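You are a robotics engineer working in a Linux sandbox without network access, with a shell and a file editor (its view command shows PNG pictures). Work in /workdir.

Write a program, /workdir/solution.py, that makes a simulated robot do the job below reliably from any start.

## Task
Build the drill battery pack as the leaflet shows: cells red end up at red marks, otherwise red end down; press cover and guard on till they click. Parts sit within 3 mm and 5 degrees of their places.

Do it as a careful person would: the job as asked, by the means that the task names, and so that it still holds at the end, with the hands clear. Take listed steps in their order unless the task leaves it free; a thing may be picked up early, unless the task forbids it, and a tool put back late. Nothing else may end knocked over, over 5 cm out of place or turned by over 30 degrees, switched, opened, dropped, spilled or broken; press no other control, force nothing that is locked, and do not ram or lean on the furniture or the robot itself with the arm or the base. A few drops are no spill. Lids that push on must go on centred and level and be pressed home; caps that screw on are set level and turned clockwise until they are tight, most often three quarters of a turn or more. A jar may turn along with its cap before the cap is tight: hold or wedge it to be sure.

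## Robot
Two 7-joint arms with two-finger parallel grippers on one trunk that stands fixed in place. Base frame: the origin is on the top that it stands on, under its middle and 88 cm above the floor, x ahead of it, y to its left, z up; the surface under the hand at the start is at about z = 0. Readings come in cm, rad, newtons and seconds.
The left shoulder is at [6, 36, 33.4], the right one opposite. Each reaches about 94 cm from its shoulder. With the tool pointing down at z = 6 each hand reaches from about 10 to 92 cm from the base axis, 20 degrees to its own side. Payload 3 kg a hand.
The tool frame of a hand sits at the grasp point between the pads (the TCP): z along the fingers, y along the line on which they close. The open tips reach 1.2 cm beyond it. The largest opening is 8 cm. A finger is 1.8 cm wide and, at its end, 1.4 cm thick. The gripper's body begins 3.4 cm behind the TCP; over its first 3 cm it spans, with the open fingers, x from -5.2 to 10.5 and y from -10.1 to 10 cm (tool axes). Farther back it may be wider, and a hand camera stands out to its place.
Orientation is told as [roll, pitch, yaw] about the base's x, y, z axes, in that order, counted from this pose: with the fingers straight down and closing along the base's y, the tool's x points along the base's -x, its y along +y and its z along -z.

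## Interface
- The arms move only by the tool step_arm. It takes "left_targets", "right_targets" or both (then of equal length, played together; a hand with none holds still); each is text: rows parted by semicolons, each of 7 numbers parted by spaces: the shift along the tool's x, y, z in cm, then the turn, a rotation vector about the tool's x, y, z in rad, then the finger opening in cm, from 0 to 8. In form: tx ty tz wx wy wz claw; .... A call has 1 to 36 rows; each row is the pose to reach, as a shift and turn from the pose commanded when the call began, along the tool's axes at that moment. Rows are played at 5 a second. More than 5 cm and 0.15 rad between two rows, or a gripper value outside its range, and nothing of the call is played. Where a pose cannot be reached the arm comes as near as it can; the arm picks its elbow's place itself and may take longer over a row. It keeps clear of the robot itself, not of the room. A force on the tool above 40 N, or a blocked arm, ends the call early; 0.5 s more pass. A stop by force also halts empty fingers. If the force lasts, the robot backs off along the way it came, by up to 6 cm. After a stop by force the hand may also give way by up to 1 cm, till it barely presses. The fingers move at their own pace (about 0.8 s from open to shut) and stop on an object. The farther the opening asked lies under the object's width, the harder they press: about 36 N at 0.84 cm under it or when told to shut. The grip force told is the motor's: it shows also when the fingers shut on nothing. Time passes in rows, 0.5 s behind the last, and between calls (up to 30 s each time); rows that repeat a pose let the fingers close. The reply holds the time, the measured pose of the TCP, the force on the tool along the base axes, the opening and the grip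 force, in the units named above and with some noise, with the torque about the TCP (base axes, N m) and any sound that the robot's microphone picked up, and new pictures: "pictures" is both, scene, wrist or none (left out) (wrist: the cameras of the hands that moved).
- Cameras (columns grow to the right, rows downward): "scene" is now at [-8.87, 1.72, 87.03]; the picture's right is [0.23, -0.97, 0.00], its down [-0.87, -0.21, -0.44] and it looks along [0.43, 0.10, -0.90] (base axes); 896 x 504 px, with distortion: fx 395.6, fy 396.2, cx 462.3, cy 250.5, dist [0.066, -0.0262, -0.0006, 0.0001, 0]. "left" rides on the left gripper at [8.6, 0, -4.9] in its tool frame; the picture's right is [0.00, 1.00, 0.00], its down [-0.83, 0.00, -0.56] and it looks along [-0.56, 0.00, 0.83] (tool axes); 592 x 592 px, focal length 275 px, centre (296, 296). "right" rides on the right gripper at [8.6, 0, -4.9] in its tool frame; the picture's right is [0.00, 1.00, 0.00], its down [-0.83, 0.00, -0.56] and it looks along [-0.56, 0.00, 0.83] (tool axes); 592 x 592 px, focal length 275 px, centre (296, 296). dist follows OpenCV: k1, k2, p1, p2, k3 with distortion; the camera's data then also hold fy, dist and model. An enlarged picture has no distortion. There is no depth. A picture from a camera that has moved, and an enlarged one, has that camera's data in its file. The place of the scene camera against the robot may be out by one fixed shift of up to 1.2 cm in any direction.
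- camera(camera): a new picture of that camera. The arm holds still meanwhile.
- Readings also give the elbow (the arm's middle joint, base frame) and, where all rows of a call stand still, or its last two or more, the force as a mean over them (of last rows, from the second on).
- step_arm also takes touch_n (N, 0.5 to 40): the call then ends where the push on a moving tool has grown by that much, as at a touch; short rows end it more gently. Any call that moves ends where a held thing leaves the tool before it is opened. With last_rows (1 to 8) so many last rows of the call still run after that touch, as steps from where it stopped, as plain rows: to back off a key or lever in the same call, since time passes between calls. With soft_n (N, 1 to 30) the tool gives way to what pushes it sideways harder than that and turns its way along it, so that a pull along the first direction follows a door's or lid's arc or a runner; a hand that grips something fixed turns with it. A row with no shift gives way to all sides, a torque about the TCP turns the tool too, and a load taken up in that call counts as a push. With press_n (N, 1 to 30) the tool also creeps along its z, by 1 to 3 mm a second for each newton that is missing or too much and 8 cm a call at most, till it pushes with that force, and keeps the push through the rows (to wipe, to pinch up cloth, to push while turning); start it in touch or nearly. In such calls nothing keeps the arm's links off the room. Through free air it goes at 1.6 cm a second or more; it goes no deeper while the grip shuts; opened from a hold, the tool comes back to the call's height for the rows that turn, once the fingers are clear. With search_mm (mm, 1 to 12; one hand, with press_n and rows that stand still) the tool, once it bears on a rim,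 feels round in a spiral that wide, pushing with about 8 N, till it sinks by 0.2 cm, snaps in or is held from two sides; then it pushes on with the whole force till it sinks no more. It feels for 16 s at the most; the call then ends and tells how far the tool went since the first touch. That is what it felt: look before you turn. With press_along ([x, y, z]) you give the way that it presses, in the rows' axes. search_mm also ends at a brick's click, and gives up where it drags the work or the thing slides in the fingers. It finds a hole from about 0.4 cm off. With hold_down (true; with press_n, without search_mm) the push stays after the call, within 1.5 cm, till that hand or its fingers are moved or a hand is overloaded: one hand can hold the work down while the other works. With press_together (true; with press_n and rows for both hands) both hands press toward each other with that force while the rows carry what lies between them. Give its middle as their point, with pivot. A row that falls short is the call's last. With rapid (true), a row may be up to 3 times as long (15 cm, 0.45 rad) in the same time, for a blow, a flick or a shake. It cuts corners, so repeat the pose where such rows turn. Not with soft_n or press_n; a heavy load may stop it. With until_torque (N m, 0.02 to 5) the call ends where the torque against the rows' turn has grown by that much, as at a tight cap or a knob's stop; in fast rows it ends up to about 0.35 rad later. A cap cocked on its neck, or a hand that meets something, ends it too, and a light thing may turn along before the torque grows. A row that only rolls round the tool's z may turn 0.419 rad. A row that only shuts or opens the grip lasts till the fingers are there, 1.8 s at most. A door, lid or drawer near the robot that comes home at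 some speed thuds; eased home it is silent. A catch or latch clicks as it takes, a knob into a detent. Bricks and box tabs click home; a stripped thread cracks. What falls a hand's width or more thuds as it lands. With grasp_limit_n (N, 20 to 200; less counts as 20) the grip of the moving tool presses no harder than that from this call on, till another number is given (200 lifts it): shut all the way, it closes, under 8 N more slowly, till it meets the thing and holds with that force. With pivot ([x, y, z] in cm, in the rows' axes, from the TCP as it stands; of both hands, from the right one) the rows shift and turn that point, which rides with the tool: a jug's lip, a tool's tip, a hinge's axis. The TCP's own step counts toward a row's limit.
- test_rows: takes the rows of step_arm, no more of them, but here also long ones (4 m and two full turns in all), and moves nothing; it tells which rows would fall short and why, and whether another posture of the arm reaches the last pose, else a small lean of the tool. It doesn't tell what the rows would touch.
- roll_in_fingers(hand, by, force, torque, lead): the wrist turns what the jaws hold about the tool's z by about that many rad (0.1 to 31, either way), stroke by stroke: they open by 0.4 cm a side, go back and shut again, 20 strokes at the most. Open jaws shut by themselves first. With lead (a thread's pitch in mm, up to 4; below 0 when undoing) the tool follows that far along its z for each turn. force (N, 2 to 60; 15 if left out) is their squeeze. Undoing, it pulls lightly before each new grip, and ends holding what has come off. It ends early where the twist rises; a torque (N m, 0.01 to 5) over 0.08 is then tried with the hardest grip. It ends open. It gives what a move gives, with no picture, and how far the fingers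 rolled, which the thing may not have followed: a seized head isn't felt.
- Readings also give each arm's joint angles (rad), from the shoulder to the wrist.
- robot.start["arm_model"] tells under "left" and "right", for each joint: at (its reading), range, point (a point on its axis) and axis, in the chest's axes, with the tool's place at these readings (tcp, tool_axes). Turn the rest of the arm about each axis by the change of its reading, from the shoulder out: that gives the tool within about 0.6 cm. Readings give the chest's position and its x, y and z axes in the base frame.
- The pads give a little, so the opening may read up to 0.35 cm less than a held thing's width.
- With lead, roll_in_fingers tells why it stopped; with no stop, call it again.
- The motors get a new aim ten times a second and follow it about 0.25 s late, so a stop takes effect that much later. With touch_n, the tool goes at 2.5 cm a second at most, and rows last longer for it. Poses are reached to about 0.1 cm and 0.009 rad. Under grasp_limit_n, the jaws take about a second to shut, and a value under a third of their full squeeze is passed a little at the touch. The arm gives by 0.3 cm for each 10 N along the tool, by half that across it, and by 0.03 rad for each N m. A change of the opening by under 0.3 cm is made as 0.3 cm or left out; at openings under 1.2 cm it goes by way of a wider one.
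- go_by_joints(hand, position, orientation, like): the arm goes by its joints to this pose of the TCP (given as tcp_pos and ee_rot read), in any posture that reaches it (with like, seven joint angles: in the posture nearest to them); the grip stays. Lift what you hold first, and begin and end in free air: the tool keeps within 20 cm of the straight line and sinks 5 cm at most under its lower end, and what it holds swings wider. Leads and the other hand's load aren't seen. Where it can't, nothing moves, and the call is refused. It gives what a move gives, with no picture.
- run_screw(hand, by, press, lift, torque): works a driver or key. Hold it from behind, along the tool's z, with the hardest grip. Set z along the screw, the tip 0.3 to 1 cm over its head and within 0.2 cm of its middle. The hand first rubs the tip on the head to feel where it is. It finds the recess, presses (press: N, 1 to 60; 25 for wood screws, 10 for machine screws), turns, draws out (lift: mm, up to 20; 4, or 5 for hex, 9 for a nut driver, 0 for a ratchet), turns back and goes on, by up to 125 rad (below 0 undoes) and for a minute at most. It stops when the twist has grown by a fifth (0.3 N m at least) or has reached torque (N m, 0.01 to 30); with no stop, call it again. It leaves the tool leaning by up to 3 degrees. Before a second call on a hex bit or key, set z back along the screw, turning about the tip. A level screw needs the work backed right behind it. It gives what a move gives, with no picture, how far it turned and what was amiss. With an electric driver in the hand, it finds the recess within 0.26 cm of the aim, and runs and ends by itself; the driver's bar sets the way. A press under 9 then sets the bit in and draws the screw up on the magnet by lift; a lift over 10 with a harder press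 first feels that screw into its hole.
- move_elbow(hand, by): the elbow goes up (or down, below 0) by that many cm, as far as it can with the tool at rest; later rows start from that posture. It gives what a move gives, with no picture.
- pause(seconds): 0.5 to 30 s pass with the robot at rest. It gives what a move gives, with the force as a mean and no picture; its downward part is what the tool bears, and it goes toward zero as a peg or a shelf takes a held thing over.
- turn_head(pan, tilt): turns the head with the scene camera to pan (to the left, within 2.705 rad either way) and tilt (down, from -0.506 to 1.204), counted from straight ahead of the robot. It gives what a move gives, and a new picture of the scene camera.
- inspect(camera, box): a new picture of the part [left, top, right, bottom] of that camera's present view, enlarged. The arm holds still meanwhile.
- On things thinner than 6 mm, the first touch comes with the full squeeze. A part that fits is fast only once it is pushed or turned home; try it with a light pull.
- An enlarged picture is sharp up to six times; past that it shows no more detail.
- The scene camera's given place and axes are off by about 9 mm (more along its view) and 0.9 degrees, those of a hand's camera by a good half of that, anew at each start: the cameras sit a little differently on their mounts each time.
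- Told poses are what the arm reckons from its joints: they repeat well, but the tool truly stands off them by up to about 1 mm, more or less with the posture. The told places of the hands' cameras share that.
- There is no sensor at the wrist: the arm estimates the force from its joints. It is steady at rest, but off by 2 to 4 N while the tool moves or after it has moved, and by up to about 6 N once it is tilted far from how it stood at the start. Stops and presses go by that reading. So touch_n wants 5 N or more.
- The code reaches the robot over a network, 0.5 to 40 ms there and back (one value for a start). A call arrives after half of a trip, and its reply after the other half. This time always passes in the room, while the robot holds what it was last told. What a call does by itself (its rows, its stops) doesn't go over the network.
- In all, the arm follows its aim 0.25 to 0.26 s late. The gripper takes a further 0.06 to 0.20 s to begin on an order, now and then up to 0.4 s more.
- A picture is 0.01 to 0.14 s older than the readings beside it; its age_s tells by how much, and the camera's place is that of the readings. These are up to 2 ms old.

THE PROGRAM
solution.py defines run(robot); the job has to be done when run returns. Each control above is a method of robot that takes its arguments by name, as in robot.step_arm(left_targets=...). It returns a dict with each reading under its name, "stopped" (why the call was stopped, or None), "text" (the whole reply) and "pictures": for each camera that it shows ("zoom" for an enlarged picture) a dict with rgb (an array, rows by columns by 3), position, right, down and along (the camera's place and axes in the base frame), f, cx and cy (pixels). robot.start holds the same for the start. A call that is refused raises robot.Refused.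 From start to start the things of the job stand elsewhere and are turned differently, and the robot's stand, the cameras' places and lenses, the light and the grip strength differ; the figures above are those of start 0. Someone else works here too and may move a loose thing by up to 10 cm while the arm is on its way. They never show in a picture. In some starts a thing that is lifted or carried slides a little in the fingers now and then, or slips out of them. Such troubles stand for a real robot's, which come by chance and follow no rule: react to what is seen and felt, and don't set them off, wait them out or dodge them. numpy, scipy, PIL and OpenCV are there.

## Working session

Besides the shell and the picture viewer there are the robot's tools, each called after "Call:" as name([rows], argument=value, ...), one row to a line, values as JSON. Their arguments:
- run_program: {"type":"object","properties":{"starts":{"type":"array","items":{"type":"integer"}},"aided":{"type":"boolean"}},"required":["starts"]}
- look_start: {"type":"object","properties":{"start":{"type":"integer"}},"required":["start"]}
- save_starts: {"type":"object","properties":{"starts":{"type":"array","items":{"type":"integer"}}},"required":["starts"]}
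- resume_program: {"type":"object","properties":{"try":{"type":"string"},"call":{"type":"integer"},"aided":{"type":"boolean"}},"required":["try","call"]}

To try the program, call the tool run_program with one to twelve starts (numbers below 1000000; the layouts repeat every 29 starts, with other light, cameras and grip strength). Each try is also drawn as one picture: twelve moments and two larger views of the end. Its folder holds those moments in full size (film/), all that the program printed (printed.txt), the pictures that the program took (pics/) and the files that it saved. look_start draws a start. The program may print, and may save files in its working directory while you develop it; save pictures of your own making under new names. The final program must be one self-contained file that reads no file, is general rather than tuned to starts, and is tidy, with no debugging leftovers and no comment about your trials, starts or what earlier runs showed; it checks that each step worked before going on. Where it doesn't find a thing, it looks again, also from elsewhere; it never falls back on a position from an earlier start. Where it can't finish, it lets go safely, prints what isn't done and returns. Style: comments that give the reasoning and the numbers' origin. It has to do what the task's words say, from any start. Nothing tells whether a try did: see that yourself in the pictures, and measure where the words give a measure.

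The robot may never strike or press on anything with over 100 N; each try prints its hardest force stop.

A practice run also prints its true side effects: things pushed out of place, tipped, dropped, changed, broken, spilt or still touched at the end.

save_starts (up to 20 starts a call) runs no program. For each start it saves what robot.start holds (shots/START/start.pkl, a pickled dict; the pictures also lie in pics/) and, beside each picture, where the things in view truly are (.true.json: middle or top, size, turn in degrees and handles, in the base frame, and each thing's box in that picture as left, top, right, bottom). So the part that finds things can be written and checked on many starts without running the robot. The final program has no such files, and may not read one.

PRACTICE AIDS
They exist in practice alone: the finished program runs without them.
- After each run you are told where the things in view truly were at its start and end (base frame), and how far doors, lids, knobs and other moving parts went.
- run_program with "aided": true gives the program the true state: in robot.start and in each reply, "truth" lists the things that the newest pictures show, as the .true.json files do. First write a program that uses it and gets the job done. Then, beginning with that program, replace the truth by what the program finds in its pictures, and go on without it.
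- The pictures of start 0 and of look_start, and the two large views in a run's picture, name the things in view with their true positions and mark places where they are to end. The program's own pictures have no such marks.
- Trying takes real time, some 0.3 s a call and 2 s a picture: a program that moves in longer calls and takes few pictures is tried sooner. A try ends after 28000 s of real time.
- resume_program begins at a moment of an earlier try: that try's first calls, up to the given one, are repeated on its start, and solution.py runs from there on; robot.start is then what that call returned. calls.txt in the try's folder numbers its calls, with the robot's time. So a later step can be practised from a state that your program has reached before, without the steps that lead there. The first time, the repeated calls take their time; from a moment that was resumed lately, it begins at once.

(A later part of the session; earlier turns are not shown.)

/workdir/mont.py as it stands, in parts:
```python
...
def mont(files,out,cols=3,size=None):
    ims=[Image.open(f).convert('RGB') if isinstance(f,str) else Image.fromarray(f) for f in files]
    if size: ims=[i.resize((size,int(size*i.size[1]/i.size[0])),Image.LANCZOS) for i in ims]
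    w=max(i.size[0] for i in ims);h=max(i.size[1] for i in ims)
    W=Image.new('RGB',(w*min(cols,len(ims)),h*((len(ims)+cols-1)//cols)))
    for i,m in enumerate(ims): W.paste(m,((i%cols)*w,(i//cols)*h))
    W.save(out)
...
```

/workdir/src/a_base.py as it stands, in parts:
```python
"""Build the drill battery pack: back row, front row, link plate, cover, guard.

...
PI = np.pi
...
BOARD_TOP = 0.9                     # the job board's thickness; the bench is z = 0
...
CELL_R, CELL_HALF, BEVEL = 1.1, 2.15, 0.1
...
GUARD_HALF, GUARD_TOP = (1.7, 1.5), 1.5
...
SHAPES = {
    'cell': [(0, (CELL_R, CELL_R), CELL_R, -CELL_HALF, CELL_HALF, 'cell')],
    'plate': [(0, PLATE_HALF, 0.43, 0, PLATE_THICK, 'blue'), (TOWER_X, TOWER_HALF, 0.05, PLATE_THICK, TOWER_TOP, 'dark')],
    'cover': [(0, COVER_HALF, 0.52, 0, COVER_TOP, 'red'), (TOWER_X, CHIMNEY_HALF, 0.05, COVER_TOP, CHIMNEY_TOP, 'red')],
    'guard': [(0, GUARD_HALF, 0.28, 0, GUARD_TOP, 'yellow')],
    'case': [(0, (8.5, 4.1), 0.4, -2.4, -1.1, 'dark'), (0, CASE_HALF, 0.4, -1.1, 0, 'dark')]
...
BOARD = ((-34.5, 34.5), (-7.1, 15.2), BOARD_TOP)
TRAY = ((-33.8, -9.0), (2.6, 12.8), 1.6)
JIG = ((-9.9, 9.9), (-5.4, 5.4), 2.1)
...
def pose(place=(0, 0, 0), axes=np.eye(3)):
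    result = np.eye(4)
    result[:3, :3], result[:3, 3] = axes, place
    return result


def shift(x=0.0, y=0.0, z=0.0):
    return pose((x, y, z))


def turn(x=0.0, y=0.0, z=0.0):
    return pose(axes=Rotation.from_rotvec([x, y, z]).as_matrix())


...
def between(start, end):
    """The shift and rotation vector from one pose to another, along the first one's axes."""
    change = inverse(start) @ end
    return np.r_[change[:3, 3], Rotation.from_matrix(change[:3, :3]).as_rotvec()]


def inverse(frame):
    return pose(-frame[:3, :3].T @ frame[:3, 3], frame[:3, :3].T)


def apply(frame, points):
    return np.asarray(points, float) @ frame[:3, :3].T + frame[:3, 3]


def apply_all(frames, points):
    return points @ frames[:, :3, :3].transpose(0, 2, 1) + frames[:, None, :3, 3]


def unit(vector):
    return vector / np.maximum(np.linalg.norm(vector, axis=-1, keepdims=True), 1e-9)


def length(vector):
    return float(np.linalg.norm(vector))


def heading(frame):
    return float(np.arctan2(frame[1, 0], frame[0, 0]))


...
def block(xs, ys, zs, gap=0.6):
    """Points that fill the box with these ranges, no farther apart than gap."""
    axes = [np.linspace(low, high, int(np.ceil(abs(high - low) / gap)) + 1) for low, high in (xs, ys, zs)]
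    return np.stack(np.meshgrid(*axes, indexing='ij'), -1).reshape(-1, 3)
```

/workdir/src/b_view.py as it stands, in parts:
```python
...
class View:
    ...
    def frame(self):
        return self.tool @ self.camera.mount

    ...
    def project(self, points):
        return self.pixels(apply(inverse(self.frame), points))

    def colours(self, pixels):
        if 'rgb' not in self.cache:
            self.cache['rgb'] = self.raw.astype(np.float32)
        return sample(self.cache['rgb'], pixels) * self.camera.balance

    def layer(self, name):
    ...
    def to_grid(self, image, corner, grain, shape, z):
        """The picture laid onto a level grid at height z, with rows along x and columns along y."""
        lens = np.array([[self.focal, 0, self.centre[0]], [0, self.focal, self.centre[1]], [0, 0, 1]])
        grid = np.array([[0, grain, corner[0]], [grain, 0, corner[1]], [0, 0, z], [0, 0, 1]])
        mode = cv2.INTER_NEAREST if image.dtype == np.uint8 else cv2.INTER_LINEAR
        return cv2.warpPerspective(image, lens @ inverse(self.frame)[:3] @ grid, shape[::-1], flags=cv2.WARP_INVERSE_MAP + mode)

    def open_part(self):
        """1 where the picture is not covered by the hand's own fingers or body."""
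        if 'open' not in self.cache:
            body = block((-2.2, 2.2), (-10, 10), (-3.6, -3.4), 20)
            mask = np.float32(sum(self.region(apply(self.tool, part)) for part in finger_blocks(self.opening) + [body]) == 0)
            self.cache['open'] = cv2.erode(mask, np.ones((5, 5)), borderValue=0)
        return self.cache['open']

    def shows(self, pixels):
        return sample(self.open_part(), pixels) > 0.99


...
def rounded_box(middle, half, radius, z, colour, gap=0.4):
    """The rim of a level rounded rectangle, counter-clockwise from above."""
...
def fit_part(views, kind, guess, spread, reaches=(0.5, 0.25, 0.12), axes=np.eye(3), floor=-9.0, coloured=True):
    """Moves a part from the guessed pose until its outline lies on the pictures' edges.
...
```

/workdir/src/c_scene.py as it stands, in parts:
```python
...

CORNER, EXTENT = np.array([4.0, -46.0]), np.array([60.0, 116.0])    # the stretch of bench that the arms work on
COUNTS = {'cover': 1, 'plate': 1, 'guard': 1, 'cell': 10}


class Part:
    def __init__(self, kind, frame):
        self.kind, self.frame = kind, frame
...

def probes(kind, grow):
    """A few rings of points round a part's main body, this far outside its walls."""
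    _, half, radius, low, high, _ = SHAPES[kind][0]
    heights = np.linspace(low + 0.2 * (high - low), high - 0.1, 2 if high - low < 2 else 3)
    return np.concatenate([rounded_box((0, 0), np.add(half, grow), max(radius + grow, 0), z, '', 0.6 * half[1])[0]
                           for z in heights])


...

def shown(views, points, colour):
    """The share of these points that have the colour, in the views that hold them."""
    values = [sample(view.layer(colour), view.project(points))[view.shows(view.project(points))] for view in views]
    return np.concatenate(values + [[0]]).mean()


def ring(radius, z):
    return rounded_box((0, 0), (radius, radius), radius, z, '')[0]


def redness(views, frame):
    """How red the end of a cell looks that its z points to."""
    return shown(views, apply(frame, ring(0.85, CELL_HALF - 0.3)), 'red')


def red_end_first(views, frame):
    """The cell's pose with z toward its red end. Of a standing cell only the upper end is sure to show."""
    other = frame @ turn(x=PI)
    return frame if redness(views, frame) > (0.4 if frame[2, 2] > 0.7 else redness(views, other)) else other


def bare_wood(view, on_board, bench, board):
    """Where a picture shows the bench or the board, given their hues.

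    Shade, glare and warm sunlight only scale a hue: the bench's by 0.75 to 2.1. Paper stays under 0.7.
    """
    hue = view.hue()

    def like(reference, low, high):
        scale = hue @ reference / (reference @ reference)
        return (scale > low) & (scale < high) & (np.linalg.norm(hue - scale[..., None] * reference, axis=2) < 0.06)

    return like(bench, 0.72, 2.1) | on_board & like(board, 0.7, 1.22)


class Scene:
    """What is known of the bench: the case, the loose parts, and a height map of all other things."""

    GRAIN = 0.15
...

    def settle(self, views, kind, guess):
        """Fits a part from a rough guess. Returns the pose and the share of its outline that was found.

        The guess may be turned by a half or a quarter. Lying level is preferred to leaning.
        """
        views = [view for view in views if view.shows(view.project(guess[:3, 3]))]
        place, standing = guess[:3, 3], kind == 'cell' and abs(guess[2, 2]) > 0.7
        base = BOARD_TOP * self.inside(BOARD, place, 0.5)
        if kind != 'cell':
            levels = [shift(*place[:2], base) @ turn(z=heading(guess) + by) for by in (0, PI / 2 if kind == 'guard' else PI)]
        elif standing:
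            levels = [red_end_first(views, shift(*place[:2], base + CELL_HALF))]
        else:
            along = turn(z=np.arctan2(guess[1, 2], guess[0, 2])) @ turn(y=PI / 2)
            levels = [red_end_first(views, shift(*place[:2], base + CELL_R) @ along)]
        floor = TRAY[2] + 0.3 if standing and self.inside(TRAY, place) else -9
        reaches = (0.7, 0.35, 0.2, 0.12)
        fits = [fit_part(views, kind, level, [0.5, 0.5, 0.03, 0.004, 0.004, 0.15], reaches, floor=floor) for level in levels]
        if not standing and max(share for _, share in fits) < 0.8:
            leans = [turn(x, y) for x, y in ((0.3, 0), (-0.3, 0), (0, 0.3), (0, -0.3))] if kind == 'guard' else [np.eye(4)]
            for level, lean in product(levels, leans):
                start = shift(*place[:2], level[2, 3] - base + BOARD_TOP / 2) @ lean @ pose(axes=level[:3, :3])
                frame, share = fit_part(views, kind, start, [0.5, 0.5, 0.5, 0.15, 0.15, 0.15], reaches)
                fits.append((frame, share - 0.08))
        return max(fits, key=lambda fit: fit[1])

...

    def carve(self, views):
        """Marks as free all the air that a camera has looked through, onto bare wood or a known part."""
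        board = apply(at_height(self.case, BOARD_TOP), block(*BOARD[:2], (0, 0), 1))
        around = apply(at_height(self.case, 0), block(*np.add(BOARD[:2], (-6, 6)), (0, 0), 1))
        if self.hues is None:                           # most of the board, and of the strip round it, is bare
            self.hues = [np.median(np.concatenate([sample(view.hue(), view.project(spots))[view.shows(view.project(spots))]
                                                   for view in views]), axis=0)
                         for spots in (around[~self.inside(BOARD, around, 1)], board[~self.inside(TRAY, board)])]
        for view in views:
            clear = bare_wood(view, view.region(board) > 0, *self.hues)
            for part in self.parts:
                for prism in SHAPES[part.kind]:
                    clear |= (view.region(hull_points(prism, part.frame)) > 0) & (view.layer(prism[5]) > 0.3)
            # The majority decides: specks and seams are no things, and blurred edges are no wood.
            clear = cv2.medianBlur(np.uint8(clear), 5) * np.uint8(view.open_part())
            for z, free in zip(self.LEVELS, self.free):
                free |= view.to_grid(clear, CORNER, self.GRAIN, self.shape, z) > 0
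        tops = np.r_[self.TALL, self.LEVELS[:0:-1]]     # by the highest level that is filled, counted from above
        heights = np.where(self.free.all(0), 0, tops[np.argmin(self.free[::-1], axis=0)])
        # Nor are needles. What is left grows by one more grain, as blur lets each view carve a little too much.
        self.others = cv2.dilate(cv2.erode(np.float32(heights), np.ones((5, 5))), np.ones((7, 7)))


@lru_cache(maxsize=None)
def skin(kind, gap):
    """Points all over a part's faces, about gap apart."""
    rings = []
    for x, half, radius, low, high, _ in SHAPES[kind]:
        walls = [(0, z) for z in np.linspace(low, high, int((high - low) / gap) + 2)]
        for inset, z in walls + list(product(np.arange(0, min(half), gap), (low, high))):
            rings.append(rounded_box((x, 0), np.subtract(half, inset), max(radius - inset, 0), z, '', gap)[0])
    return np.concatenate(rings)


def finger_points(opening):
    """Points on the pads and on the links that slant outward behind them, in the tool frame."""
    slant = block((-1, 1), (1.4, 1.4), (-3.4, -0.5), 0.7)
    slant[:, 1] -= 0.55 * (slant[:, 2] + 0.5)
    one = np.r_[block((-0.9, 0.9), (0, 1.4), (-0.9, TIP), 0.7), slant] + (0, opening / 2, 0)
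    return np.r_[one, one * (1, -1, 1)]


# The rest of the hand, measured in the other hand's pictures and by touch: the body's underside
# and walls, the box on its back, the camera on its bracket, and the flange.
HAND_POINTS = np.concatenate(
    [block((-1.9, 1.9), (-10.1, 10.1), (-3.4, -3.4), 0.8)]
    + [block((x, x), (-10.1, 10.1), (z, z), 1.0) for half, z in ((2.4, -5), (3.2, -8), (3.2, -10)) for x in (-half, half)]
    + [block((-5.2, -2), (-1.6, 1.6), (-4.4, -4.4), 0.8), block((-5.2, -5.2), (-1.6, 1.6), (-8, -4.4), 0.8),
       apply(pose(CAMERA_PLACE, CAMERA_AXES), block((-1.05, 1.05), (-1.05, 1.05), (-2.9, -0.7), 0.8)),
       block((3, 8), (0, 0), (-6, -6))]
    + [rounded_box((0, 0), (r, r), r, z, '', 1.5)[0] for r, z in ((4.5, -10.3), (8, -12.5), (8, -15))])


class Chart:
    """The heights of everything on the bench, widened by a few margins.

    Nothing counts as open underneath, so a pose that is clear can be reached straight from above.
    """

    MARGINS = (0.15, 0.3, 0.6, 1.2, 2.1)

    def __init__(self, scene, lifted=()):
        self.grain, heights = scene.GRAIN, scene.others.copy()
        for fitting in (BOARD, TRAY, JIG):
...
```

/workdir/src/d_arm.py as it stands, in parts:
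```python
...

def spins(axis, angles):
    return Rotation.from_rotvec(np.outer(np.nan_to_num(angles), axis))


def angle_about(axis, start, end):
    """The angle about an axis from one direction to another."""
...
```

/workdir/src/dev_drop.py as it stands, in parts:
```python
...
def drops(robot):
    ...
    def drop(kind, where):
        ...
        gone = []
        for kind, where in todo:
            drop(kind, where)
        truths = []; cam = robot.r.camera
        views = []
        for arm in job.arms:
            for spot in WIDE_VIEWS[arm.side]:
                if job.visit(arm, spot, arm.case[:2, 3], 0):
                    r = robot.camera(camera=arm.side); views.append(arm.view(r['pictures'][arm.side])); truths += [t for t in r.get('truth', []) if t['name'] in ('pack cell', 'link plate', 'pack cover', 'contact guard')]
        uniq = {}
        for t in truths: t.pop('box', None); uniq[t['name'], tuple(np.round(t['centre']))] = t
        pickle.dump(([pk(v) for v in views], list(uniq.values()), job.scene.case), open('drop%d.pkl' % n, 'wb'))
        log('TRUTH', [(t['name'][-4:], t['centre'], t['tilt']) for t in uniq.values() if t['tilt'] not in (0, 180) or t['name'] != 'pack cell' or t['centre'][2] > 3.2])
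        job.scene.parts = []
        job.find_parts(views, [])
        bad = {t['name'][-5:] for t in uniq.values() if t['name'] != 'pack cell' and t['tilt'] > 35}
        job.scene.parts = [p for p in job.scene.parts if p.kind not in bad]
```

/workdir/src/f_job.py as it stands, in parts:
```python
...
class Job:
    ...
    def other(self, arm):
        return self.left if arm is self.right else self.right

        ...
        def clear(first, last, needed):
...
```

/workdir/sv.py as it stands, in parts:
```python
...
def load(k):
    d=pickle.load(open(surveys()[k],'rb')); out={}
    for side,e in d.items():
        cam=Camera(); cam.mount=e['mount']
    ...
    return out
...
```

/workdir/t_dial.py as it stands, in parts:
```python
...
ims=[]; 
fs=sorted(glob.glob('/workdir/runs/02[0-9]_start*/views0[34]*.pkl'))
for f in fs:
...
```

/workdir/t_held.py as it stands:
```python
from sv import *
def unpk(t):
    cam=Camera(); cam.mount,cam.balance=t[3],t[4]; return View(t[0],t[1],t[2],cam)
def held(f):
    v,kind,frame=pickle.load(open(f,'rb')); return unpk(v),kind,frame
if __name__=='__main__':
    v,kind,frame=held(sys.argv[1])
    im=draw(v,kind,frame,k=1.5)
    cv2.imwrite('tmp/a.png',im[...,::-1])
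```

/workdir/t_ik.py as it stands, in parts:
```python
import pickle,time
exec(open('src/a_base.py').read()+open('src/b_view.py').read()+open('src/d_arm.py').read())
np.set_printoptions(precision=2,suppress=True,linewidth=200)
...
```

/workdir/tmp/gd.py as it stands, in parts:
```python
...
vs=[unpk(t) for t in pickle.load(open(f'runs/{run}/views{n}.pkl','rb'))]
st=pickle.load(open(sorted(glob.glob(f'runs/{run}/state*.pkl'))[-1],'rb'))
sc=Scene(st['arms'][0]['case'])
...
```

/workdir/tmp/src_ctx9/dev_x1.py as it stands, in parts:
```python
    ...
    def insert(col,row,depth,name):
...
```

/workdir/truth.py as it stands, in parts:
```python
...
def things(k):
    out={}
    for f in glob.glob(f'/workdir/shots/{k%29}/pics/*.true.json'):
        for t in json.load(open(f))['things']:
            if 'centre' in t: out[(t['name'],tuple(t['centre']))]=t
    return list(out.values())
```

```bash
cd /workdir
for d in runs/034_*; do echo "== $d"; grep -E "TRUTH|TROUBLE|no pick" $d/log.txt | tail -1 | sed 's/TRUTH//; s/[][(),'"'"']//g' | cut -c1-400; grep -c "DROPPED guard" $d/log.txt; grep -E "TROUBLE|no pick" $d/log.txt; done; python - <<'E'
import pickle,glob
for d in sorted(glob.glob('/workdir/runs/034_*')):
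    out=[]
    for n in range(5):
        _,tr,_=pickle.load(open(f'{d}/drop{n}.pkl','rb'))
        out+=[(t['centre'],t['tilt']) for t in tr if t['name']=='contact guard']
    print(d[-7:],out)
E
```

```text
== runs/034_start0
 cell 31.5 50.6 1.1 90 cell 35.1 41.5 2.5 90 cell 12.9 30.2 1.1 90 cell 35.8 24.8 2.5 90 cell 40.7 53.8 1.1 90 cell 47.0 39.3 1.1 90 cell 29.5 17.5 4.3 68 late 17.3 -4.3 2.9 5 over 43.7 -9.3 4.4 9 uard 41.7 4.6 1.7 0
0
no pick guard
no pick guard
no pick guard
no pick guard
== runs/034_start10
 cell 30.9 41.5 1.1 90 cell 29.9 7.6 4.2 116 cell 34.2 15.9 3.6 180 cell 59.2 25.2 1.1 90 cell 49.5 18.1 1.1 90 cell 46.0 13.5 1.1 90 late 24.3 -12.2 3.2 0 over 36.7 -20.0 4.5 0 uard 41.9 -7.6 1.7 0
0
no pick guard
no pick guard
no pick guard
 TROUBLE the left hand touched something on its way to the guard
== runs/034_start16
 cell 39.9 9.5 2.0 90 cell 36.4 25.7 2.5 90 cell 36.8 41.7 2.5 90 cell 59.3 36.5 1.1 90 cell 40.8 28.8 2.4 77 cell 45.9 18.0 1.1 90 late 20.6 -15.0 3.2 8 over 34.3 -5.2 4.5 0 uard 23.2 0.3 1.7 0
0
no pick guard
no pick guard
no pick guard
 TROUBLE the left hand touched something on its way to the guard
 TROUBLE the cell is not where it was
== runs/034_start17
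 cell 38.3 19.9 2.0 90 cell 32.6 27.2 2.5 90 cell 33.2 37.1 2.5 90 cell 71.3 28.5 1.1 90 late 23.9 -7.0 3.2 0 over 31.1 -10.0 4.7 2 uard 38.3 7.0 1.7 180
1
 TROUBLE the cell is not where it was
== runs/034_start4
 cell 9.3 45.9 1.1 90 cell 35.7 45.0 2.5 90 cell 26.6 30.2 2.0 90 cell 31.9 24.9 2.5 92 cell 27.0 7.3 5.5 180 late 23.8 -12.7 3.2 0 over 34.8 -8.3 4.7 2 uard 35.4 18.3 1.7 0
0
no pick guard
no pick guard
no pick guard
 TROUBLE the cell is not where it was
no pick guard
== runs/034_start7
 cell 34.8 35.5 2.5 90 cell 31.7 23.5 2.5 81 cell 40.8 34.4 2.4 103 cell 35.9 22.4 2.5 90 cell 46.0 19.5 1.1 90 late 18.2 -13.9 2.9 5 over 37.4 -19.7 4.5 0 uard 26.2 15.0 1.7 180
1
 TROUBLE the cell slipped out of the right hand
 TROUBLE the cell is not where it was
 TROUBLE the right hand touched something on its way to the cell
== runs/034_start8
 cell 28.4 46.4 1.1 90 cell 34.0 44.4 1.1 90 cell 33.6 29.6 2.5 90 cell 25.7 10.0 4.3 120 cell 46.6 36.6 1.1 90 cell 39.8 17.7 2.5 90 late 23.7 -17.1 3.2 0 over 36.0 -11.3 4.5 0 uard 27.9 -10.7 1.7 0
1
no pick guard
 TROUBLE the guard is not where it was
 TROUBLE the cell is not where it was
 TROUBLE the right hand touched something on its way to the guard
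== runs/034_start9
 cell 25.4 38.9 2.0 90 cell 33.7 36.3 2.5 90 cell 31.0 32.4 2.5 91 cell 32.6 26.4 2.5 90 cell 38.0 51.5 1.1 90 cell 36.8 37.9 2.5 90 cell 34.5 17.1 2.0 90 cell 38.5 17.6 2.0 90 late 17.7 -11.8 2.9 6 over 38.2 -7.4 4.5 0 uard 46.3 36.2 0.8 180
1
_start0 [([41.7, 4.6, 1.7], 0), ([41.7, 4.6, 1.7], 0), ([41.7, 4.6, 1.7], 0), ([41.7, 4.6, 1.7], 0), ([41.7, 4.6, 1.7], 0)]
start10 [([41.9, -7.6, 1.7], 0), ([41.9, -7.6, 1.7], 0), ([41.9, -7.6, 1.7], 0), ([41.9, -7.6, 1.7], 0), ([41.9, -7.6, 1.7], 0)]
start16 [([23.2, 0.3, 1.7], 0), ([23.2, 0.3, 1.7], 0), ([23.2, 0.3, 1.7], 0), ([23.2, 0.3, 1.7], 0), ([23.2, 0.3, 1.7], 0)]
start17 [([38.3, 7.0, 1.7], 180), ([38.3, 7.0, 1.7], 180), ([38.3, 7.0, 1.7], 180), ([38.3, 7.0, 1.7], 180), ([38.3, 7.0, 1.7], 180)]
_start4 [([35.4, 18.3, 1.7], 0), ([35.4, 18.3, 1.7], 0), ([35.4, 18.3, 1.7], 0), ([35.4, 18.3, 1.7], 0), ([35.4, 18.3, 1.7], 0)]
_start7 [([26.2, 15.0, 1.7], 180), ([26.2, 15.0, 1.7], 180), ([26.2, 15.0, 1.7], 180), ([26.2, 15.0, 1.7], 180), ([26.2, 15.0, 1.7], 180)]
_start8 [([27.5, -3.5, 2.0], 16), ([27.5, -3.5, 2.0], 16), ([27.9, -10.7, 1.7], 0), ([27.9, -10.7, 1.7], 0), ([27.9, -10.7, 1.7], 0)]
_start9 [([46.3, 36.2, 0.8], 180), ([46.3, 36.2, 0.8], 180), ([46.3, 36.2, 0.8], 180), ([46.3, 36.2, 0.8], 180), ([46.3, 36.2, 0.8], 180)]
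```

```bash
cd /workdir && for f in runs/033_*/log.txt; do grep -v '^  #' $f | grep -B2 -A2 "no room to take" | grep -v STEP | cut -c1-170; done
```

```text
 route 13.2 cell [31.6 50.6  1.1] [0.05 1.   0.  ] l c4.6 tilt0.25 yaw96 gap 8 -> r c2.0 tilt0.00 yaw-90
  refit 0.81 [-0.005  0.018  0.016] [-0.005 -0.002  0.   ]
 TROUBLE there is no room to take the cell this way
 route 15.6 cell [31.5 50.7  1.1] [0.05 1.   0.  ] l c6.2 tilt0.33 yaw109 gap 2.6 -> r c1.7 tilt0.00 yaw-90
 route 14.8 guard [44.3 13.7  0.6] [0.29 0.02 0.96] l c5.8 tilt0.45 yaw13 gap 8 -> l c1.8 tilt0.45 yaw0
  refit 1.00 [-0.038  0.016 -0.026] [-0.028 -0.006  0.003]
 TROUBLE there is no room to take the guard this way
 route 15.2 guard [44.3 13.7  0.6] [0.27 0.   0.96] r c5.7 tilt0.45 yaw13 gap 8 -> r c2.3 tilt0.45 yaw0
  refit 0.98 [-0.046  0.035  0.043] [-0.005 -0.     0.005]
 route 3.4 guard [27.8 -3.7  0.9] [-0. -0.  1.] l c1.9 tilt0.45 yaw-88 gap 1.4 -> l c0.6 tilt0.45 yaw0
  refit 0.76 [ 0.013  0.078 -0.01 ] [-0.  0. -0.]
 TROUBLE there is no room to take the guard this way
 route 3.8 guard [27.8 -3.6  0.9] [-0. -0.  1.] r c1.1 tilt0.25 yaw92 gap 1.4 -> r c0.1 tilt0.25 yaw0
 route 5.2 cell [ 29.2 -25.1   1. ] [ 0. -1.  0.] l c1.9 tilt0.00 yaw90 gap 1.4 -> r c0.8 tilt0.00 yaw-90
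  refit 0.98 [ 0.088 -0.397  0.009] [ 0.027 -0.     0.   ]
 TROUBLE there is no room to take the cell this way
 route 10.2 cell [ 29.2 -25.5   1. ] [-0.03 -1.    0.  ] l c4.0 tilt0.00 yaw111 gap 2.6 -> r c0.8 tilt0.00 yaw-90
 route 16.5 guard [44.3 14.9  0.7] [0.26 0.02 0.97] r c5.7 tilt0.53 yaw-16 gap 8 -> r c3.3 tilt0.53 yaw-90
  refit 1.00 [-0.288  0.072 -0.027] [-0.006 -0.008  0.003]
 TROUBLE there is no room to take the guard this way
 route 13.6 guard [44.  15.   0.6] [0.26 0.01 0.97] l c6.1 tilt0.35 yaw-22 gap 8 -> l c0.5 tilt0.35 yaw0
  refit 1.00 [ 0.247 -0.077 -0.019] [-0.011 -0.003  0.   ]
 TROUBLE there is no room to take the guard this way
 route 19.0 guard [44.2 14.9  0.6] [ 0.26 -0.    0.97] r c8.0 tilt0.45 yaw-16 gap 8 -> r c4.8 tilt0.45 yaw-90
  refit 1.00 [-0.208  0.068  0.021] [ 0.003  0.003 -0.001]
 route 3.8 cell [36.5  9.6  2.1] [1. 0. 0.] l c0.4 tilt0.08 yaw0 gap 1.4 -> r c0.9 tilt0.00 yaw90
  refit 0.65 [ 0.379 -0.171 -0.016] [0.036 0.001 0.   ]
 TROUBLE there is no room to take the cell this way
 route 5.1 cell [36.9  9.5  2.1] [ 1.   -0.03 -0.  ] r c0.9 tilt0.00 yaw-2 gap 1.4 -> l c1.7 tilt0.00 yaw-90
```

```bash
cd /workdir && cat > tmp/dv.py <<'E'
import sys; sys.path.insert(0,'/workdir')
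from t_held import *
ims=[]
for a in sys.argv[1:]:
    k,n,x,y,z=a.split(','); p=np.array([x,y,z],float)
    vs=[unpk(t) for t in pickle.load(open(f'runs/034_start{k}/drop{n}.pkl','rb'))[0]]
    row=[]
    for v in sorted(vs,key=lambda v:length(v.frame[:3,3]-p)):
        u=v.project(p)
        if not v.shows(u): continue
        a,b=np.int32(u)
        row.append(cv2.resize(cv2.copyMakeBorder(v.raw,35,35,35,35,cv2.BORDER_CONSTANT)[b:b+70,a:a+70],None,fx=2.4,fy=2.4,interpolation=cv2.INTER_CUBIC))
    ims+=(row+[np.zeros((168,168,3),np.uint8)]*7)[:7]
mont(ims,'tmp/a.png',7)
E
python tmp/dv.py 17,1,38.3,7,1.7 7,1,26.2,15,1.7 9,1,46.3,36.2,0.8 8,1,27.5,-3.5,2 0,4,29.5,17.5,4.3 9,4,34,36,2.5 16,4,59.3,36.5,1.1
```

```text
(no output)
```

View /workdir/tmp/a.png

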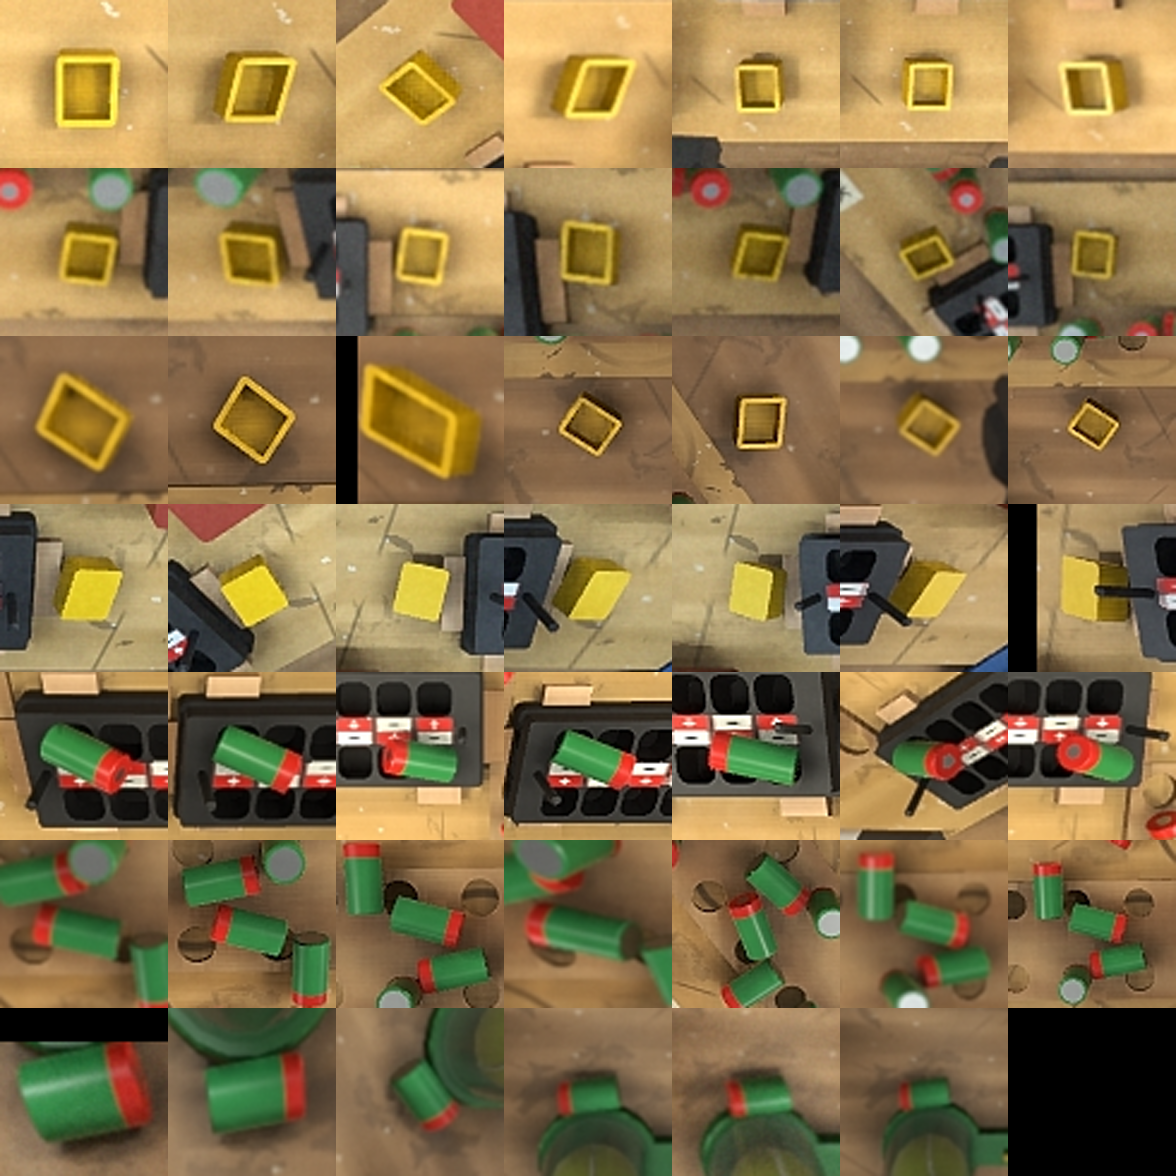

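```bash
cd /workdir && mkdir -p bak && cp -r src bak/src_run033 && python - <<'E'
import re
s=open('src/c_scene.py').read()
a=s.index('def probes(kind, grow):'); b=s.index('def shown(views')
s=s[:a]+'''@lru_cache(maxsize=None)
def probes(kind, grow):
    """Points all round a part's main body, this far outside its faces."""
    _, half, radius, low, high, _ = SHAPES[kind][0]
    grow = max(grow, (low - high) / 2)
    half, radius, low, high, gap = np.add(half, grow), max(radius + grow, 0.1), low - grow, high + grow, 0.6 * half[1]
    walls = [rounded_box((0, 0), half, radius, z, '', gap)[0] for z in np.linspace(low, high, 3)]
    return np.concatenate(walls + [rounded_box((0, 0), half / 2, radius / 2, z, '', gap)[0] for z in (low, high)])


def middle(kind):
    """The middle of a part's main body, in its frame."""
    return shift(z=np.mean(SHAPES[kind][0][3:5]))


def colour_volume(views, colour):
    """For each spot up to 9 over the bench, the share of the views that show a colour there."""
    shape = tuple(int(n) for n in EXTENT / VOXEL)
    images = [np.dstack([view.layer(colour) * view.open_part(), view.open_part()]) for view in views]
    sums = np.stack([sum(view.to_grid(image, CORNER, VOXEL, shape, z) for view, image in zip(views, images))
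                     for z in np.arange(0, 9, VOXEL)], axis=2)
    return sums[..., 0] / np.maximum(sums[..., 1], 2)   # one view alone proves nothing


def voxels(points, volume):
    index = np.int32((points - (*CORNER, 0)) / VOXEL + 0.5)
    return tuple(np.clip(index[..., k], 0, size - 1) for k, size in enumerate(volume.shape))


def guess_pose(volume, kind, place):
    """The pose near a place at which a part's inside has its colour in all views, and its outside not.

    A small part that has fallen may rest in any attitude, so it is a random search, which narrows round by round.
    """
    random, size = np.random.default_rng(0), max(SHAPES[kind][0][1]) / 2
    inside, outside = (apply(inverse(middle(kind)), probes(kind, grow)) for grow in (-0.15, 0.45))
    leans = random.normal(size=(1500, 3)) * (0.1 if kind in ('plate', 'cover') else 1) * (1, 1, 0)
    turns = Rotation.from_rotvec(leans) * spins((0, 0, 1), random.uniform(-PI, PI, len(leans)))
    places = place + random.normal(size=leans.shape) * (size, size, 0.5)
    frames = np.tile(np.eye(4), (len(leans), 1, 1))
    for noise in (0.5, 0.35, 0.25, 0.15, 0.1, 0):
        frames[:, :3, :3], frames[:, :3, 3] = turns.as_matrix(), places
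        within, around = (volume[voxels(apply_all(frames, points), volume)] for points in (inside, outside))
        best = np.argsort(0.6 * (around ** 2).mean(1) - (within ** 2).mean(1))[np.arange(len(frames)) % 50]
        turns = Rotation.from_rotvec(random.normal(size=leans.shape) * noise * 0.4 / size) * turns[best]
        places = places[best] + random.normal(size=leans.shape) * noise
    return frames[best[0]] @ inverse(middle(kind))


'''+s[b:]
a=s.index('def ring(radius, z):'); b=s.index('def bare_wood(')
s=s[:a]+'''def ring(radius, z):
    return rounded_box((0, 0), (radius, radius), radius, z, '')[0]


def flipped(kind, frame):
    return frame @ middle(kind) @ turn(x=PI) @ inverse(middle(kind))


def redness(views, frame):
    """How red the end of a cell looks that its z points to."""
    return shown(views, apply(frame, ring(0.85, CELL_HALF - 0.3)), 'red')


def hollowness(views, frame):
    """How much brighter than its middle the rim of the guard's underside looks, or None if no view shows that side."""
    rim, within = (apply(frame, rounded_box((0, 0), np.subtract(GUARD_HALF, inset), 0.1, 0, '')[0]) for inset in (0.15, 0.6))
    ratios = [np.median(view.colours(view.project(rim))[:, 0]) / np.median(view.colours(view.project(within))[:, 0] + 1)
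              for view in views if unit(view.frame[:3, 3] - frame[:3, 3]) @ frame[:3, 2] < -0.35]
    return np.median(ratios) if ratios else None


def right_way(views, kind, frame):
    """A pose or its flipped twin, as the pictures tell: a cell's z points to its red end, the guard's to its closed side."""
    upper, lower = sorted((frame, flipped(kind, frame)), key=lambda each: -each[2, 2])
    if kind == 'cell':                                  # of a standing cell only the upper end is sure to show
        return upper if redness(views, upper) > (0.4 if upper[2, 2] > 0.7 else redness(views, lower)) else lower
    if kind == 'guard':
        return max((upper, lower), key=lambda each: hollowness(views, each) or HOLLOW)
    return upper


'''+s[b:]
a=s.index('    def settle(self'); b=s.index('    def carve(self')
s=s[:a]+'''    def level(self, kind, frame):
        """The nearest pose in which a part rests flat on the bench or the board."""
        centre = frame @ middle(kind)
        if kind == 'cell' and abs(frame[2, 2]) < 0.7:
            up = unit((0, 0, 1) - frame[2, 2] * frame[:3, 2])
        else:
            axis = abs(frame[2, :3]).argmax() if kind == 'guard' else 2
            up = frame[:3, axis] * np.sign(frame[2, axis])
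        flat = turn(*unit(np.cross(up, (0, 0, 1))) * np.arccos(min(up[2], 1))) @ pose(axes=frame[:3, :3]) @ inverse(middle(kind))
        base = BOARD_TOP * self.inside(BOARD, centre[:3, 3], 0.5)
        return shift(*centre[:2, 3], base - apply(flat, skin(kind, 0.25))[:, 2].min()) @ flat

    def floor(self, part):
        """The height under which a part's outline is hidden: cells stand in the tray's pockets."""
        return TRAY[2] + 0.4 if part.kind == 'cell' and part.upright and self.inside(TRAY, part.frame[:3, 3]) else -9

    def settle(self, views, kind, guess):
        """Fits a part from a rough guess. Returns the pose and the share of its outline that was found.

        The guess may be turned by a half or a quarter. Resting flat is preferred to leaning.
        """
        views = [view for view in views if view.shows(view.project(guess[:3, 3]))]
        guess, reaches, fits = right_way(views, kind, guess), (0.7, 0.35, 0.2, 0.12), []
        starts = [guess] if kind == 'cell' else [guess, guess @ turn(z=PI / 2 if kind == 'guard' else PI)]
        for flat in (self.level(kind, start) for start in starts):
            if length(between(flat, guess)[:3]) < 2:
                fits.append(fit_part(views, kind, flat, RESTING, reaches, floor=self.floor(Part(kind, flat))))
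        for start in starts if max([share for _, share in fits], default=0) < 0.85 else ():
            frame, share = fit_part(views, kind, start, [0.5, 0.5, 0.5, 0.15, 0.15, 0.15], reaches)
            fits.append((frame, share - 0.08))
        frame, share = max(fits, key=lambda fit: fit[1])
        return right_way(views, kind, frame) if kind == 'guard' else frame, share

    def refit(self, view, part):
        """Fits a known part to one close view; what rests flat keeps its height."""
        off = between(part.frame, self.level(part.kind, part.frame))
        spread = RESTING if length(off * (1, 1, 1, 8, 8, 8)) < 0.3 else [0.4, 0.4, 0.12, 0.04, 0.04, 0.1]
        return fit_part([view], part.kind, part.frame, spread, (0.6, 0.3, 0.15, 0.1), floor=self.floor(part))

    def find(self, views, kind, count):
        """Adds up to count parts of this kind that the views show, the surest first."""
        if count <= 0:
            return
        volume, fits = colour_volume(views, SHAPES[kind][0][5]), []
        # A part is a small lump of its colour. Larger things of that colour fill its surroundings too.
        around = int((2 * max(SHAPES[kind][0][1]) + 2.4) / VOXEL)
        lumps = ndimage.uniform_filter(volume, 5) - 0.8 * ndimage.uniform_filter(volume, around)

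        def explain(frame):
            body = block(*np.c_[probes(kind, 0.6).min(0), probes(kind, 0.6).max(0)], VOXEL / 2)
            lumps[voxels(apply(frame, body), volume)] = 0

        known = [part.frame for part in [*self.parts, *self.packed.values()] if part.kind == kind]
        for frame in known:
            explain(frame)
        for _ in range(count + 12):
            peak = np.unravel_index(lumps.argmax(), lumps.shape)
            if lumps[peak] < 0.3 or sum(share > 0.7 for _, share in fits) == count:
                break
            place = (*CORNER, 0) + VOXEL * np.array(peak)
            lumps[voxels(place + block((-1, 1), (-1, 1), (-1.5, 1.5), VOXEL / 2), volume)] = 0
            guess = guess_pose(volume, kind, place)
            if kind == 'cell' and shown(views, apply(guess, probes(kind, -0.3)), 'green') < 0.04:
                continue
            frame, share = self.settle(views, kind, guess)
            if kind == 'cell' and frame[2, 2] > -0.7 and redness(views, frame) < 0.3:
                continue
            if share > (0.45 if kind == 'cell' else 0.55):  # wrong guesses score about 0.3, right ones 0.8
                fits.append((frame, share))
                explain(frame)
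        for frame, _ in sorted(fits, key=lambda fit: -fit[1]):
            if count > 0 and all(length(frame[:3, 3] - other[:3, 3]) > 1.9 for other in known):
                self.parts.append(Part(kind, frame))
                known.append(frame)
                count -= 1

'''+s[b:]
s=s.replace("COUNTS = {'cover': 1, 'plate': 1, 'guard': 1, 'cell': 10}\n","""COUNTS = {'cover': 1, 'plate': 1, 'guard': 1, 'cell': 10}
VOXEL = 0.3
HOLLOW = 1.1
RESTING = [0.5, 0.5, 0.03, 0.004, 0.004, 0.15]      # the spread of a fit in which a part may only slide and turn on its ground
""")
s=s.replace("np.array([60.0, 116.0])","np.array([70.0, 116.0])")
open('src/c_scene.py','w').write(s)
s=open('src/a_base.py').read()
s=s.replace("(2.6, 12.8), 1.6)","(2.6, 12.8), 1.45)")
s=s.replace('''def inverse(frame):''','''def spins(axis, angles):
    return Rotation.from_rotvec(np.outer(np.nan_to_num(angles), axis))


def inverse(frame):''')
open('src/a_base.py','w').write(s)
s=open('src/d_arm.py').read()
s=s.replace('''def spins(axis, angles):
    return Rotation.from_rotvec(np.outer(np.nan_to_num(angles), axis))


''','')
open('src/d_arm.py','w').write(s)
E
cat > t_find.py <<'E'
# t_find.py [drop|first] [kinds] [filter] : finder against the truth
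from t_held import *
import json
NAMES={'pack cell':'cell','link plate':'plate','pack cover':'cover','contact guard':'guard'}
TOP={'cell':0,'plate':2.25,'cover':3.6,'guard':.75}
def first_truth(k):
    out={}
    for f in glob.glob(f'shots/{k%29}/pics/*.true.json'):
        d=json.load(open(f))
        for t in d.get('things',d):
            if t['name'] in NAMES: out[t['name'],tuple(np.round(t['centre']))]=t
    return list(out.values())
def sets(which):
    if which=='drop':
        for f in sorted(glob.glob('runs/034_*/drop[024].pkl')):
            v,t,c=pickle.load(open(f,'rb')); yield f[5:],v,t,c
    else:
        seen=set()
        for d in sorted(glob.glob('runs/*_start*'))[::-1]:
            fs=sorted(glob.glob(d+'/views0[34]*.pkl')); ss=sorted(glob.glob(d+'/state*.pkl'))
            k=int(d.split('start')[1])
            if not fs or not ss or k in seen or int(d[5:8])<26: continue
            seen.add(k); yield d[5:],pickle.load(open(fs[0],'rb')),first_truth(k),pickle.load(open(ss[0],'rb'))['arms'][0]['case']
_settle=Scene.settle; SH=[]
def settle(s,views,kind,guess):
    r=_settle(s,views,kind,guess); SH.append((kind,r[0],r[1],guess)); return r
Scene.settle=settle
def check(name,v,truth,case,kinds,verbose=False):
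    vs=[unpk(t) for t in v]; sc=Scene(case); t0=time.time(); SH.clear(); msg=[]; sh=[]
    for kind,n in COUNTS.items():
        if kind in kinds: sc.find(vs,kind,n)
    left=list(sc.parts)
    for t in truth:
        kind=NAMES[t['name']]
        if kind not in kinds: continue
        c=lambda p:apply(p.frame,(0,0,TOP[kind]))
        p=min([p for p in left if p.kind==kind],key=lambda p:length(c(p)-t['centre']),default=None)
        if p is None or length(c(p)-t['centre'])>1.5: msg.append('MISS %s %s t%d'%(kind,t['centre'],t['tilt'])); continue
        left.remove(p); tilt=np.degrees(np.arccos(np.clip(p.frame[2,2],-1,1))); e=length(c(p)-t['centre'])
        s=max([x[2] for x in SH if x[1] is p.frame],default=0); sh.append(s)
        dy=(np.degrees(heading(p.frame))-t['yaw']+90)%180-90 if kind!='cell' else 0
        if e>.4 or abs(tilt-t['tilt'])>7 or abs(dy)>8: msg.append('OFF %s %s t%d: %s t%.0f dy%.0f s%.2f'%(kind,t['centre'],t['tilt'],(c(p)-t['centre']).round(1),tilt,dy,s))
    msg+=['EXTRA %s %s s%.2f'%(p.kind,p.frame[:3,3].round(1),max([x[2] for x in SH if x[1] is p.frame],default=0)) for p in left]
    false=[x[2] for x in SH if all(length(apply(x[1],(0,0,TOP[x[0]]))-t['centre'])>2.5 for t in truth)]
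    print(name,'%.0fs n%d min%.2f false%.2f'%(time.time()-t0,len(SH),min(sh,default=0),max(false,default=0)),'; '.join(msg),flush=True)
    if verbose:
        for x in SH: print('  ',x[0],x[3][:3,3].round(1),x[3][:3,2].round(2),'->',x[1][:3,3].round(1),x[1][:3,2].round(2),round(x[2],2), hollowness(vs,x[1]) if x[0]=='guard' else '', hollowness(vs,flipped('guard',x[1])) if x[0]=='guard' else '')
    return sc,vs
if __name__=='__main__':
    kinds=sys.argv[2].split(',') if len(sys.argv)>2 and sys.argv[2]!='all' else list(COUNTS)
    for name,*a in sets(sys.argv[1]):
        if len(sys.argv)<4 or any(x in name for x in sys.argv[3].split(',')): check(name,*a,kinds,len(sys.argv)>4)
E
export OMP_NUM_THREADS=1; (timeout 550 python t_find.py drop all > tmp/f1.txt 2>&1 &) ; timeout 550 python t_find.py first all > tmp/f2.txt 2>&1; cat tmp/f1.txt tmp/f2.txt | cut -c1-420
```

```text
034_start0/drop0.pkl 9s n23 min0.70 false0.58 MISS cell [38.5, 29.2, 3.1] t180
034_start0/drop2.pkl 8s n25 min0.68 false0.57 
034_start0/drop4.pkl 12s n23 min0.46 false0.56 OFF cell [29.5, 17.5, 4.3] t68: [-0.3  0.9 -0.6] t103 dy0 s0.46
034_start10/drop0.pkl 13s n38 min0.64 false0.43 MISS guard [41.9, -7.6, 1.7] t0
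034_start10/drop2.pkl 11s n31 min0.70 false0.50 MISS cell [29.9, 7.6, 4.3] t116; EXTRA cell [64.2 34.3  1.1] s0.50
034_start10/drop4.pkl 13s n30 min0.69 false0.57 MISS cell [29.9, 7.6, 4.2] t116; OFF cell [34.2, 15.9, 3.6] t180: [-0.   0.  -0.5] t180 dy0 s0.83
034_start16/drop0.pkl 11s n26 min0.55 false0.55 
034_start16/drop2.pkl 10s n25 min0.55 false0.55 
034_start16/drop4.pkl 9s n23 min0.60 false0.58 
034_start17/drop0.pkl 11s n30 min0.60 false0.56 MISS cell [71.3, 28.5, 1.1] t90; EXTRA cell [70.3 27.6  2.1] s0.58
034_start17/drop2.pkl 9s n24 min0.71 false0.59 MISS cell [71.3, 28.5, 1.1] t90
034_start17/drop4.pkl 13s n35 min0.74 false0.53 MISS cell [71.3, 28.5, 1.1] t90; MISS plate [23.9, -7.0, 3.2] t0; EXTRA cell [63.1 41.8  2.9] s0.50
034_start4/drop0.pkl 14s n26 min0.61 false0.52 
034_start4/drop2.pkl 18s n29 min0.70 false0.51 MISS cell [27.0, 7.3, 5.5] t180
034_start4/drop4.pkl 13s n33 min0.70 false0.50 MISS cell [27.0, 7.3, 5.5] t180
034_start7/drop0.pkl 11s n29 min0.51 false0.54 
034_start7/drop2.pkl 11s n25 min0.60 false0.51 MISS cell [32.3, 19.2, 3.1] t0
034_start7/drop4.pkl 12s n25 min0.64 false0.50 MISS cell [38.5, 24.4, 3.1] t180
034_start8/drop0.pkl 10s n18 min0.73 false0.09 
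034_start8/drop2.pkl 8s n19 min0.74 false0.47 MISS cell [25.7, 10.0, 4.3] t120
034_start8/drop4.pkl 12s n24 min0.73 false0.43 MISS cell [25.7, 10.0, 4.3] t120
034_start9/drop0.pkl 16s n33 min0.68 false0.57 MISS cell [38.5, 34.4, 3.1] t180; OFF guard [46.3, 36.2, 0.8] t180: [-0.1  0.1 -0. ] t59 dy0 s0.68
034_start9/drop2.pkl 14s n33 min0.63 false0.49 MISS cell [38.5, 34.4, 3.1] t180; OFF cell [38.5, 17.6, 2.0] t90: [-0.9  0.1  0. ] t90 dy0 s0.63; OFF guard [46.3, 36.2, 0.8] t180: [0.  0.1 0.2] t51 dy-0 s0.66
034_start9/drop4.pkl 10s n31 min0.56 false0.48 MISS cell [38.5, 34.4, 3.1] t180; OFF cell [38.5, 17.6, 2.0] t90: [-1.1  0.1  0. ] t90 dy0 s0.56; OFF guard [46.3, 36.2, 0.8] t180: [0.  0.1 0.1] t52 dy-1 s0.66
034_start9 18s n34 min0.67 false0.52 OFF guard [43.8, 39.3, 1.3] t27: [-0.  0.  0.] t10 dy-1 s0.69
034_start8 13s n30 min0.68 false0.51 OFF guard [27.7, -3.7, 1.7] t0: [ 0.  -0.1  0.4] t33 dy-0 s0.68
034_start7 16s n29 min0.54 false0.40 MISS cover [39.0, -17.6, 4.5] t0
034_start4 14s n24 min0.56 false0.41 
034_start17 11s n20 min0.71 false0.09 
034_start16 14s n26 min0.61 false0.26 
034_start10 15s n35 min0.71 false0.48 MISS guard [41.9, -7.6, 1.7] t0
034_start0 12s n28 min0.75 false0.57 MISS guard [41.7, 4.6, 1.7] t0; EXTRA guard [49.7 54.1  1.5] s0.57
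033_start202 18s n39 min0.64 false0.36 MISS guard [20.2, 31.2, 1.5] t23
033_start201 12s n21 min0.69 false0.15 OFF guard [19.3, 28.2, 1.2] t21: [-0. -0. -0.] t11 dy-1 s0.78
033_start200 16s n29 min0.64 false0.48 
033_start194 12s n21 min0.70 false0.07 
033_start193 17s n26 min0.66 false0.66 
033_start188 11s n19 min0.75 false0.10 
033_start187 11s n20 min0.66 false0.33 
033_start182 11s n19 min0.77 false0.11 
033_start177 11s n20 min0.71 false0.21 
033_start176 16s n26 min0.67 false0.14 MISS cell [46.0, 14.9, 1.1] t90
033_start175 15s n21 min0.70 false0.12 
033_start174 12s n22 min0.68 false0.53 
029_start173 14s n24 min0.60 false0.16 
029_start172 11s n18 min0.72 false0.08 
029_start171 15s n24 min0.63 false0.41 
029_start167 16s n37 min0.67 false0.64 MISS guard [42.7, 8.7, 1.7] t0; EXTRA guard [67.  52.8  1.2] s0.64
029_start165 10s n18 min0.74 false0.06 
029_start159 21s n39 min0.60 false0.41 
029_start158 10s n19 min0.69 false0.36 
029_start148 13s n32 min0.57 false0.44 OFF guard [44.5, 13.7, 1.3] t15: [ 0.1  0.1 -0.1] t8 dy0 s0.57
026_start136 15s n36 min0.70 false0.43 MISS guard [44.4, 14.9, 1.3] t15
026_start124 13s n31 min0.64 false0.46 OFF guard [27.7, -3.7, 1.7] t0: [ 0.1 -0.1  0.4] t38 dy-1 s0.64
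026_start119 14s n38 min0.55 false0.40 MISS guard [44.5, 13.7, 1.3] t15
026_start118 15s n38 min0.45 false0.37 OFF cell [47.0, 45.9, 1.1] t90: [-0.4 -0.   0.6] t143 dy0 s0.45; MISS cell [46.0, 14.9, 1.1] t90; MISS guard [23.9, 41.4, 1.7] t0
```

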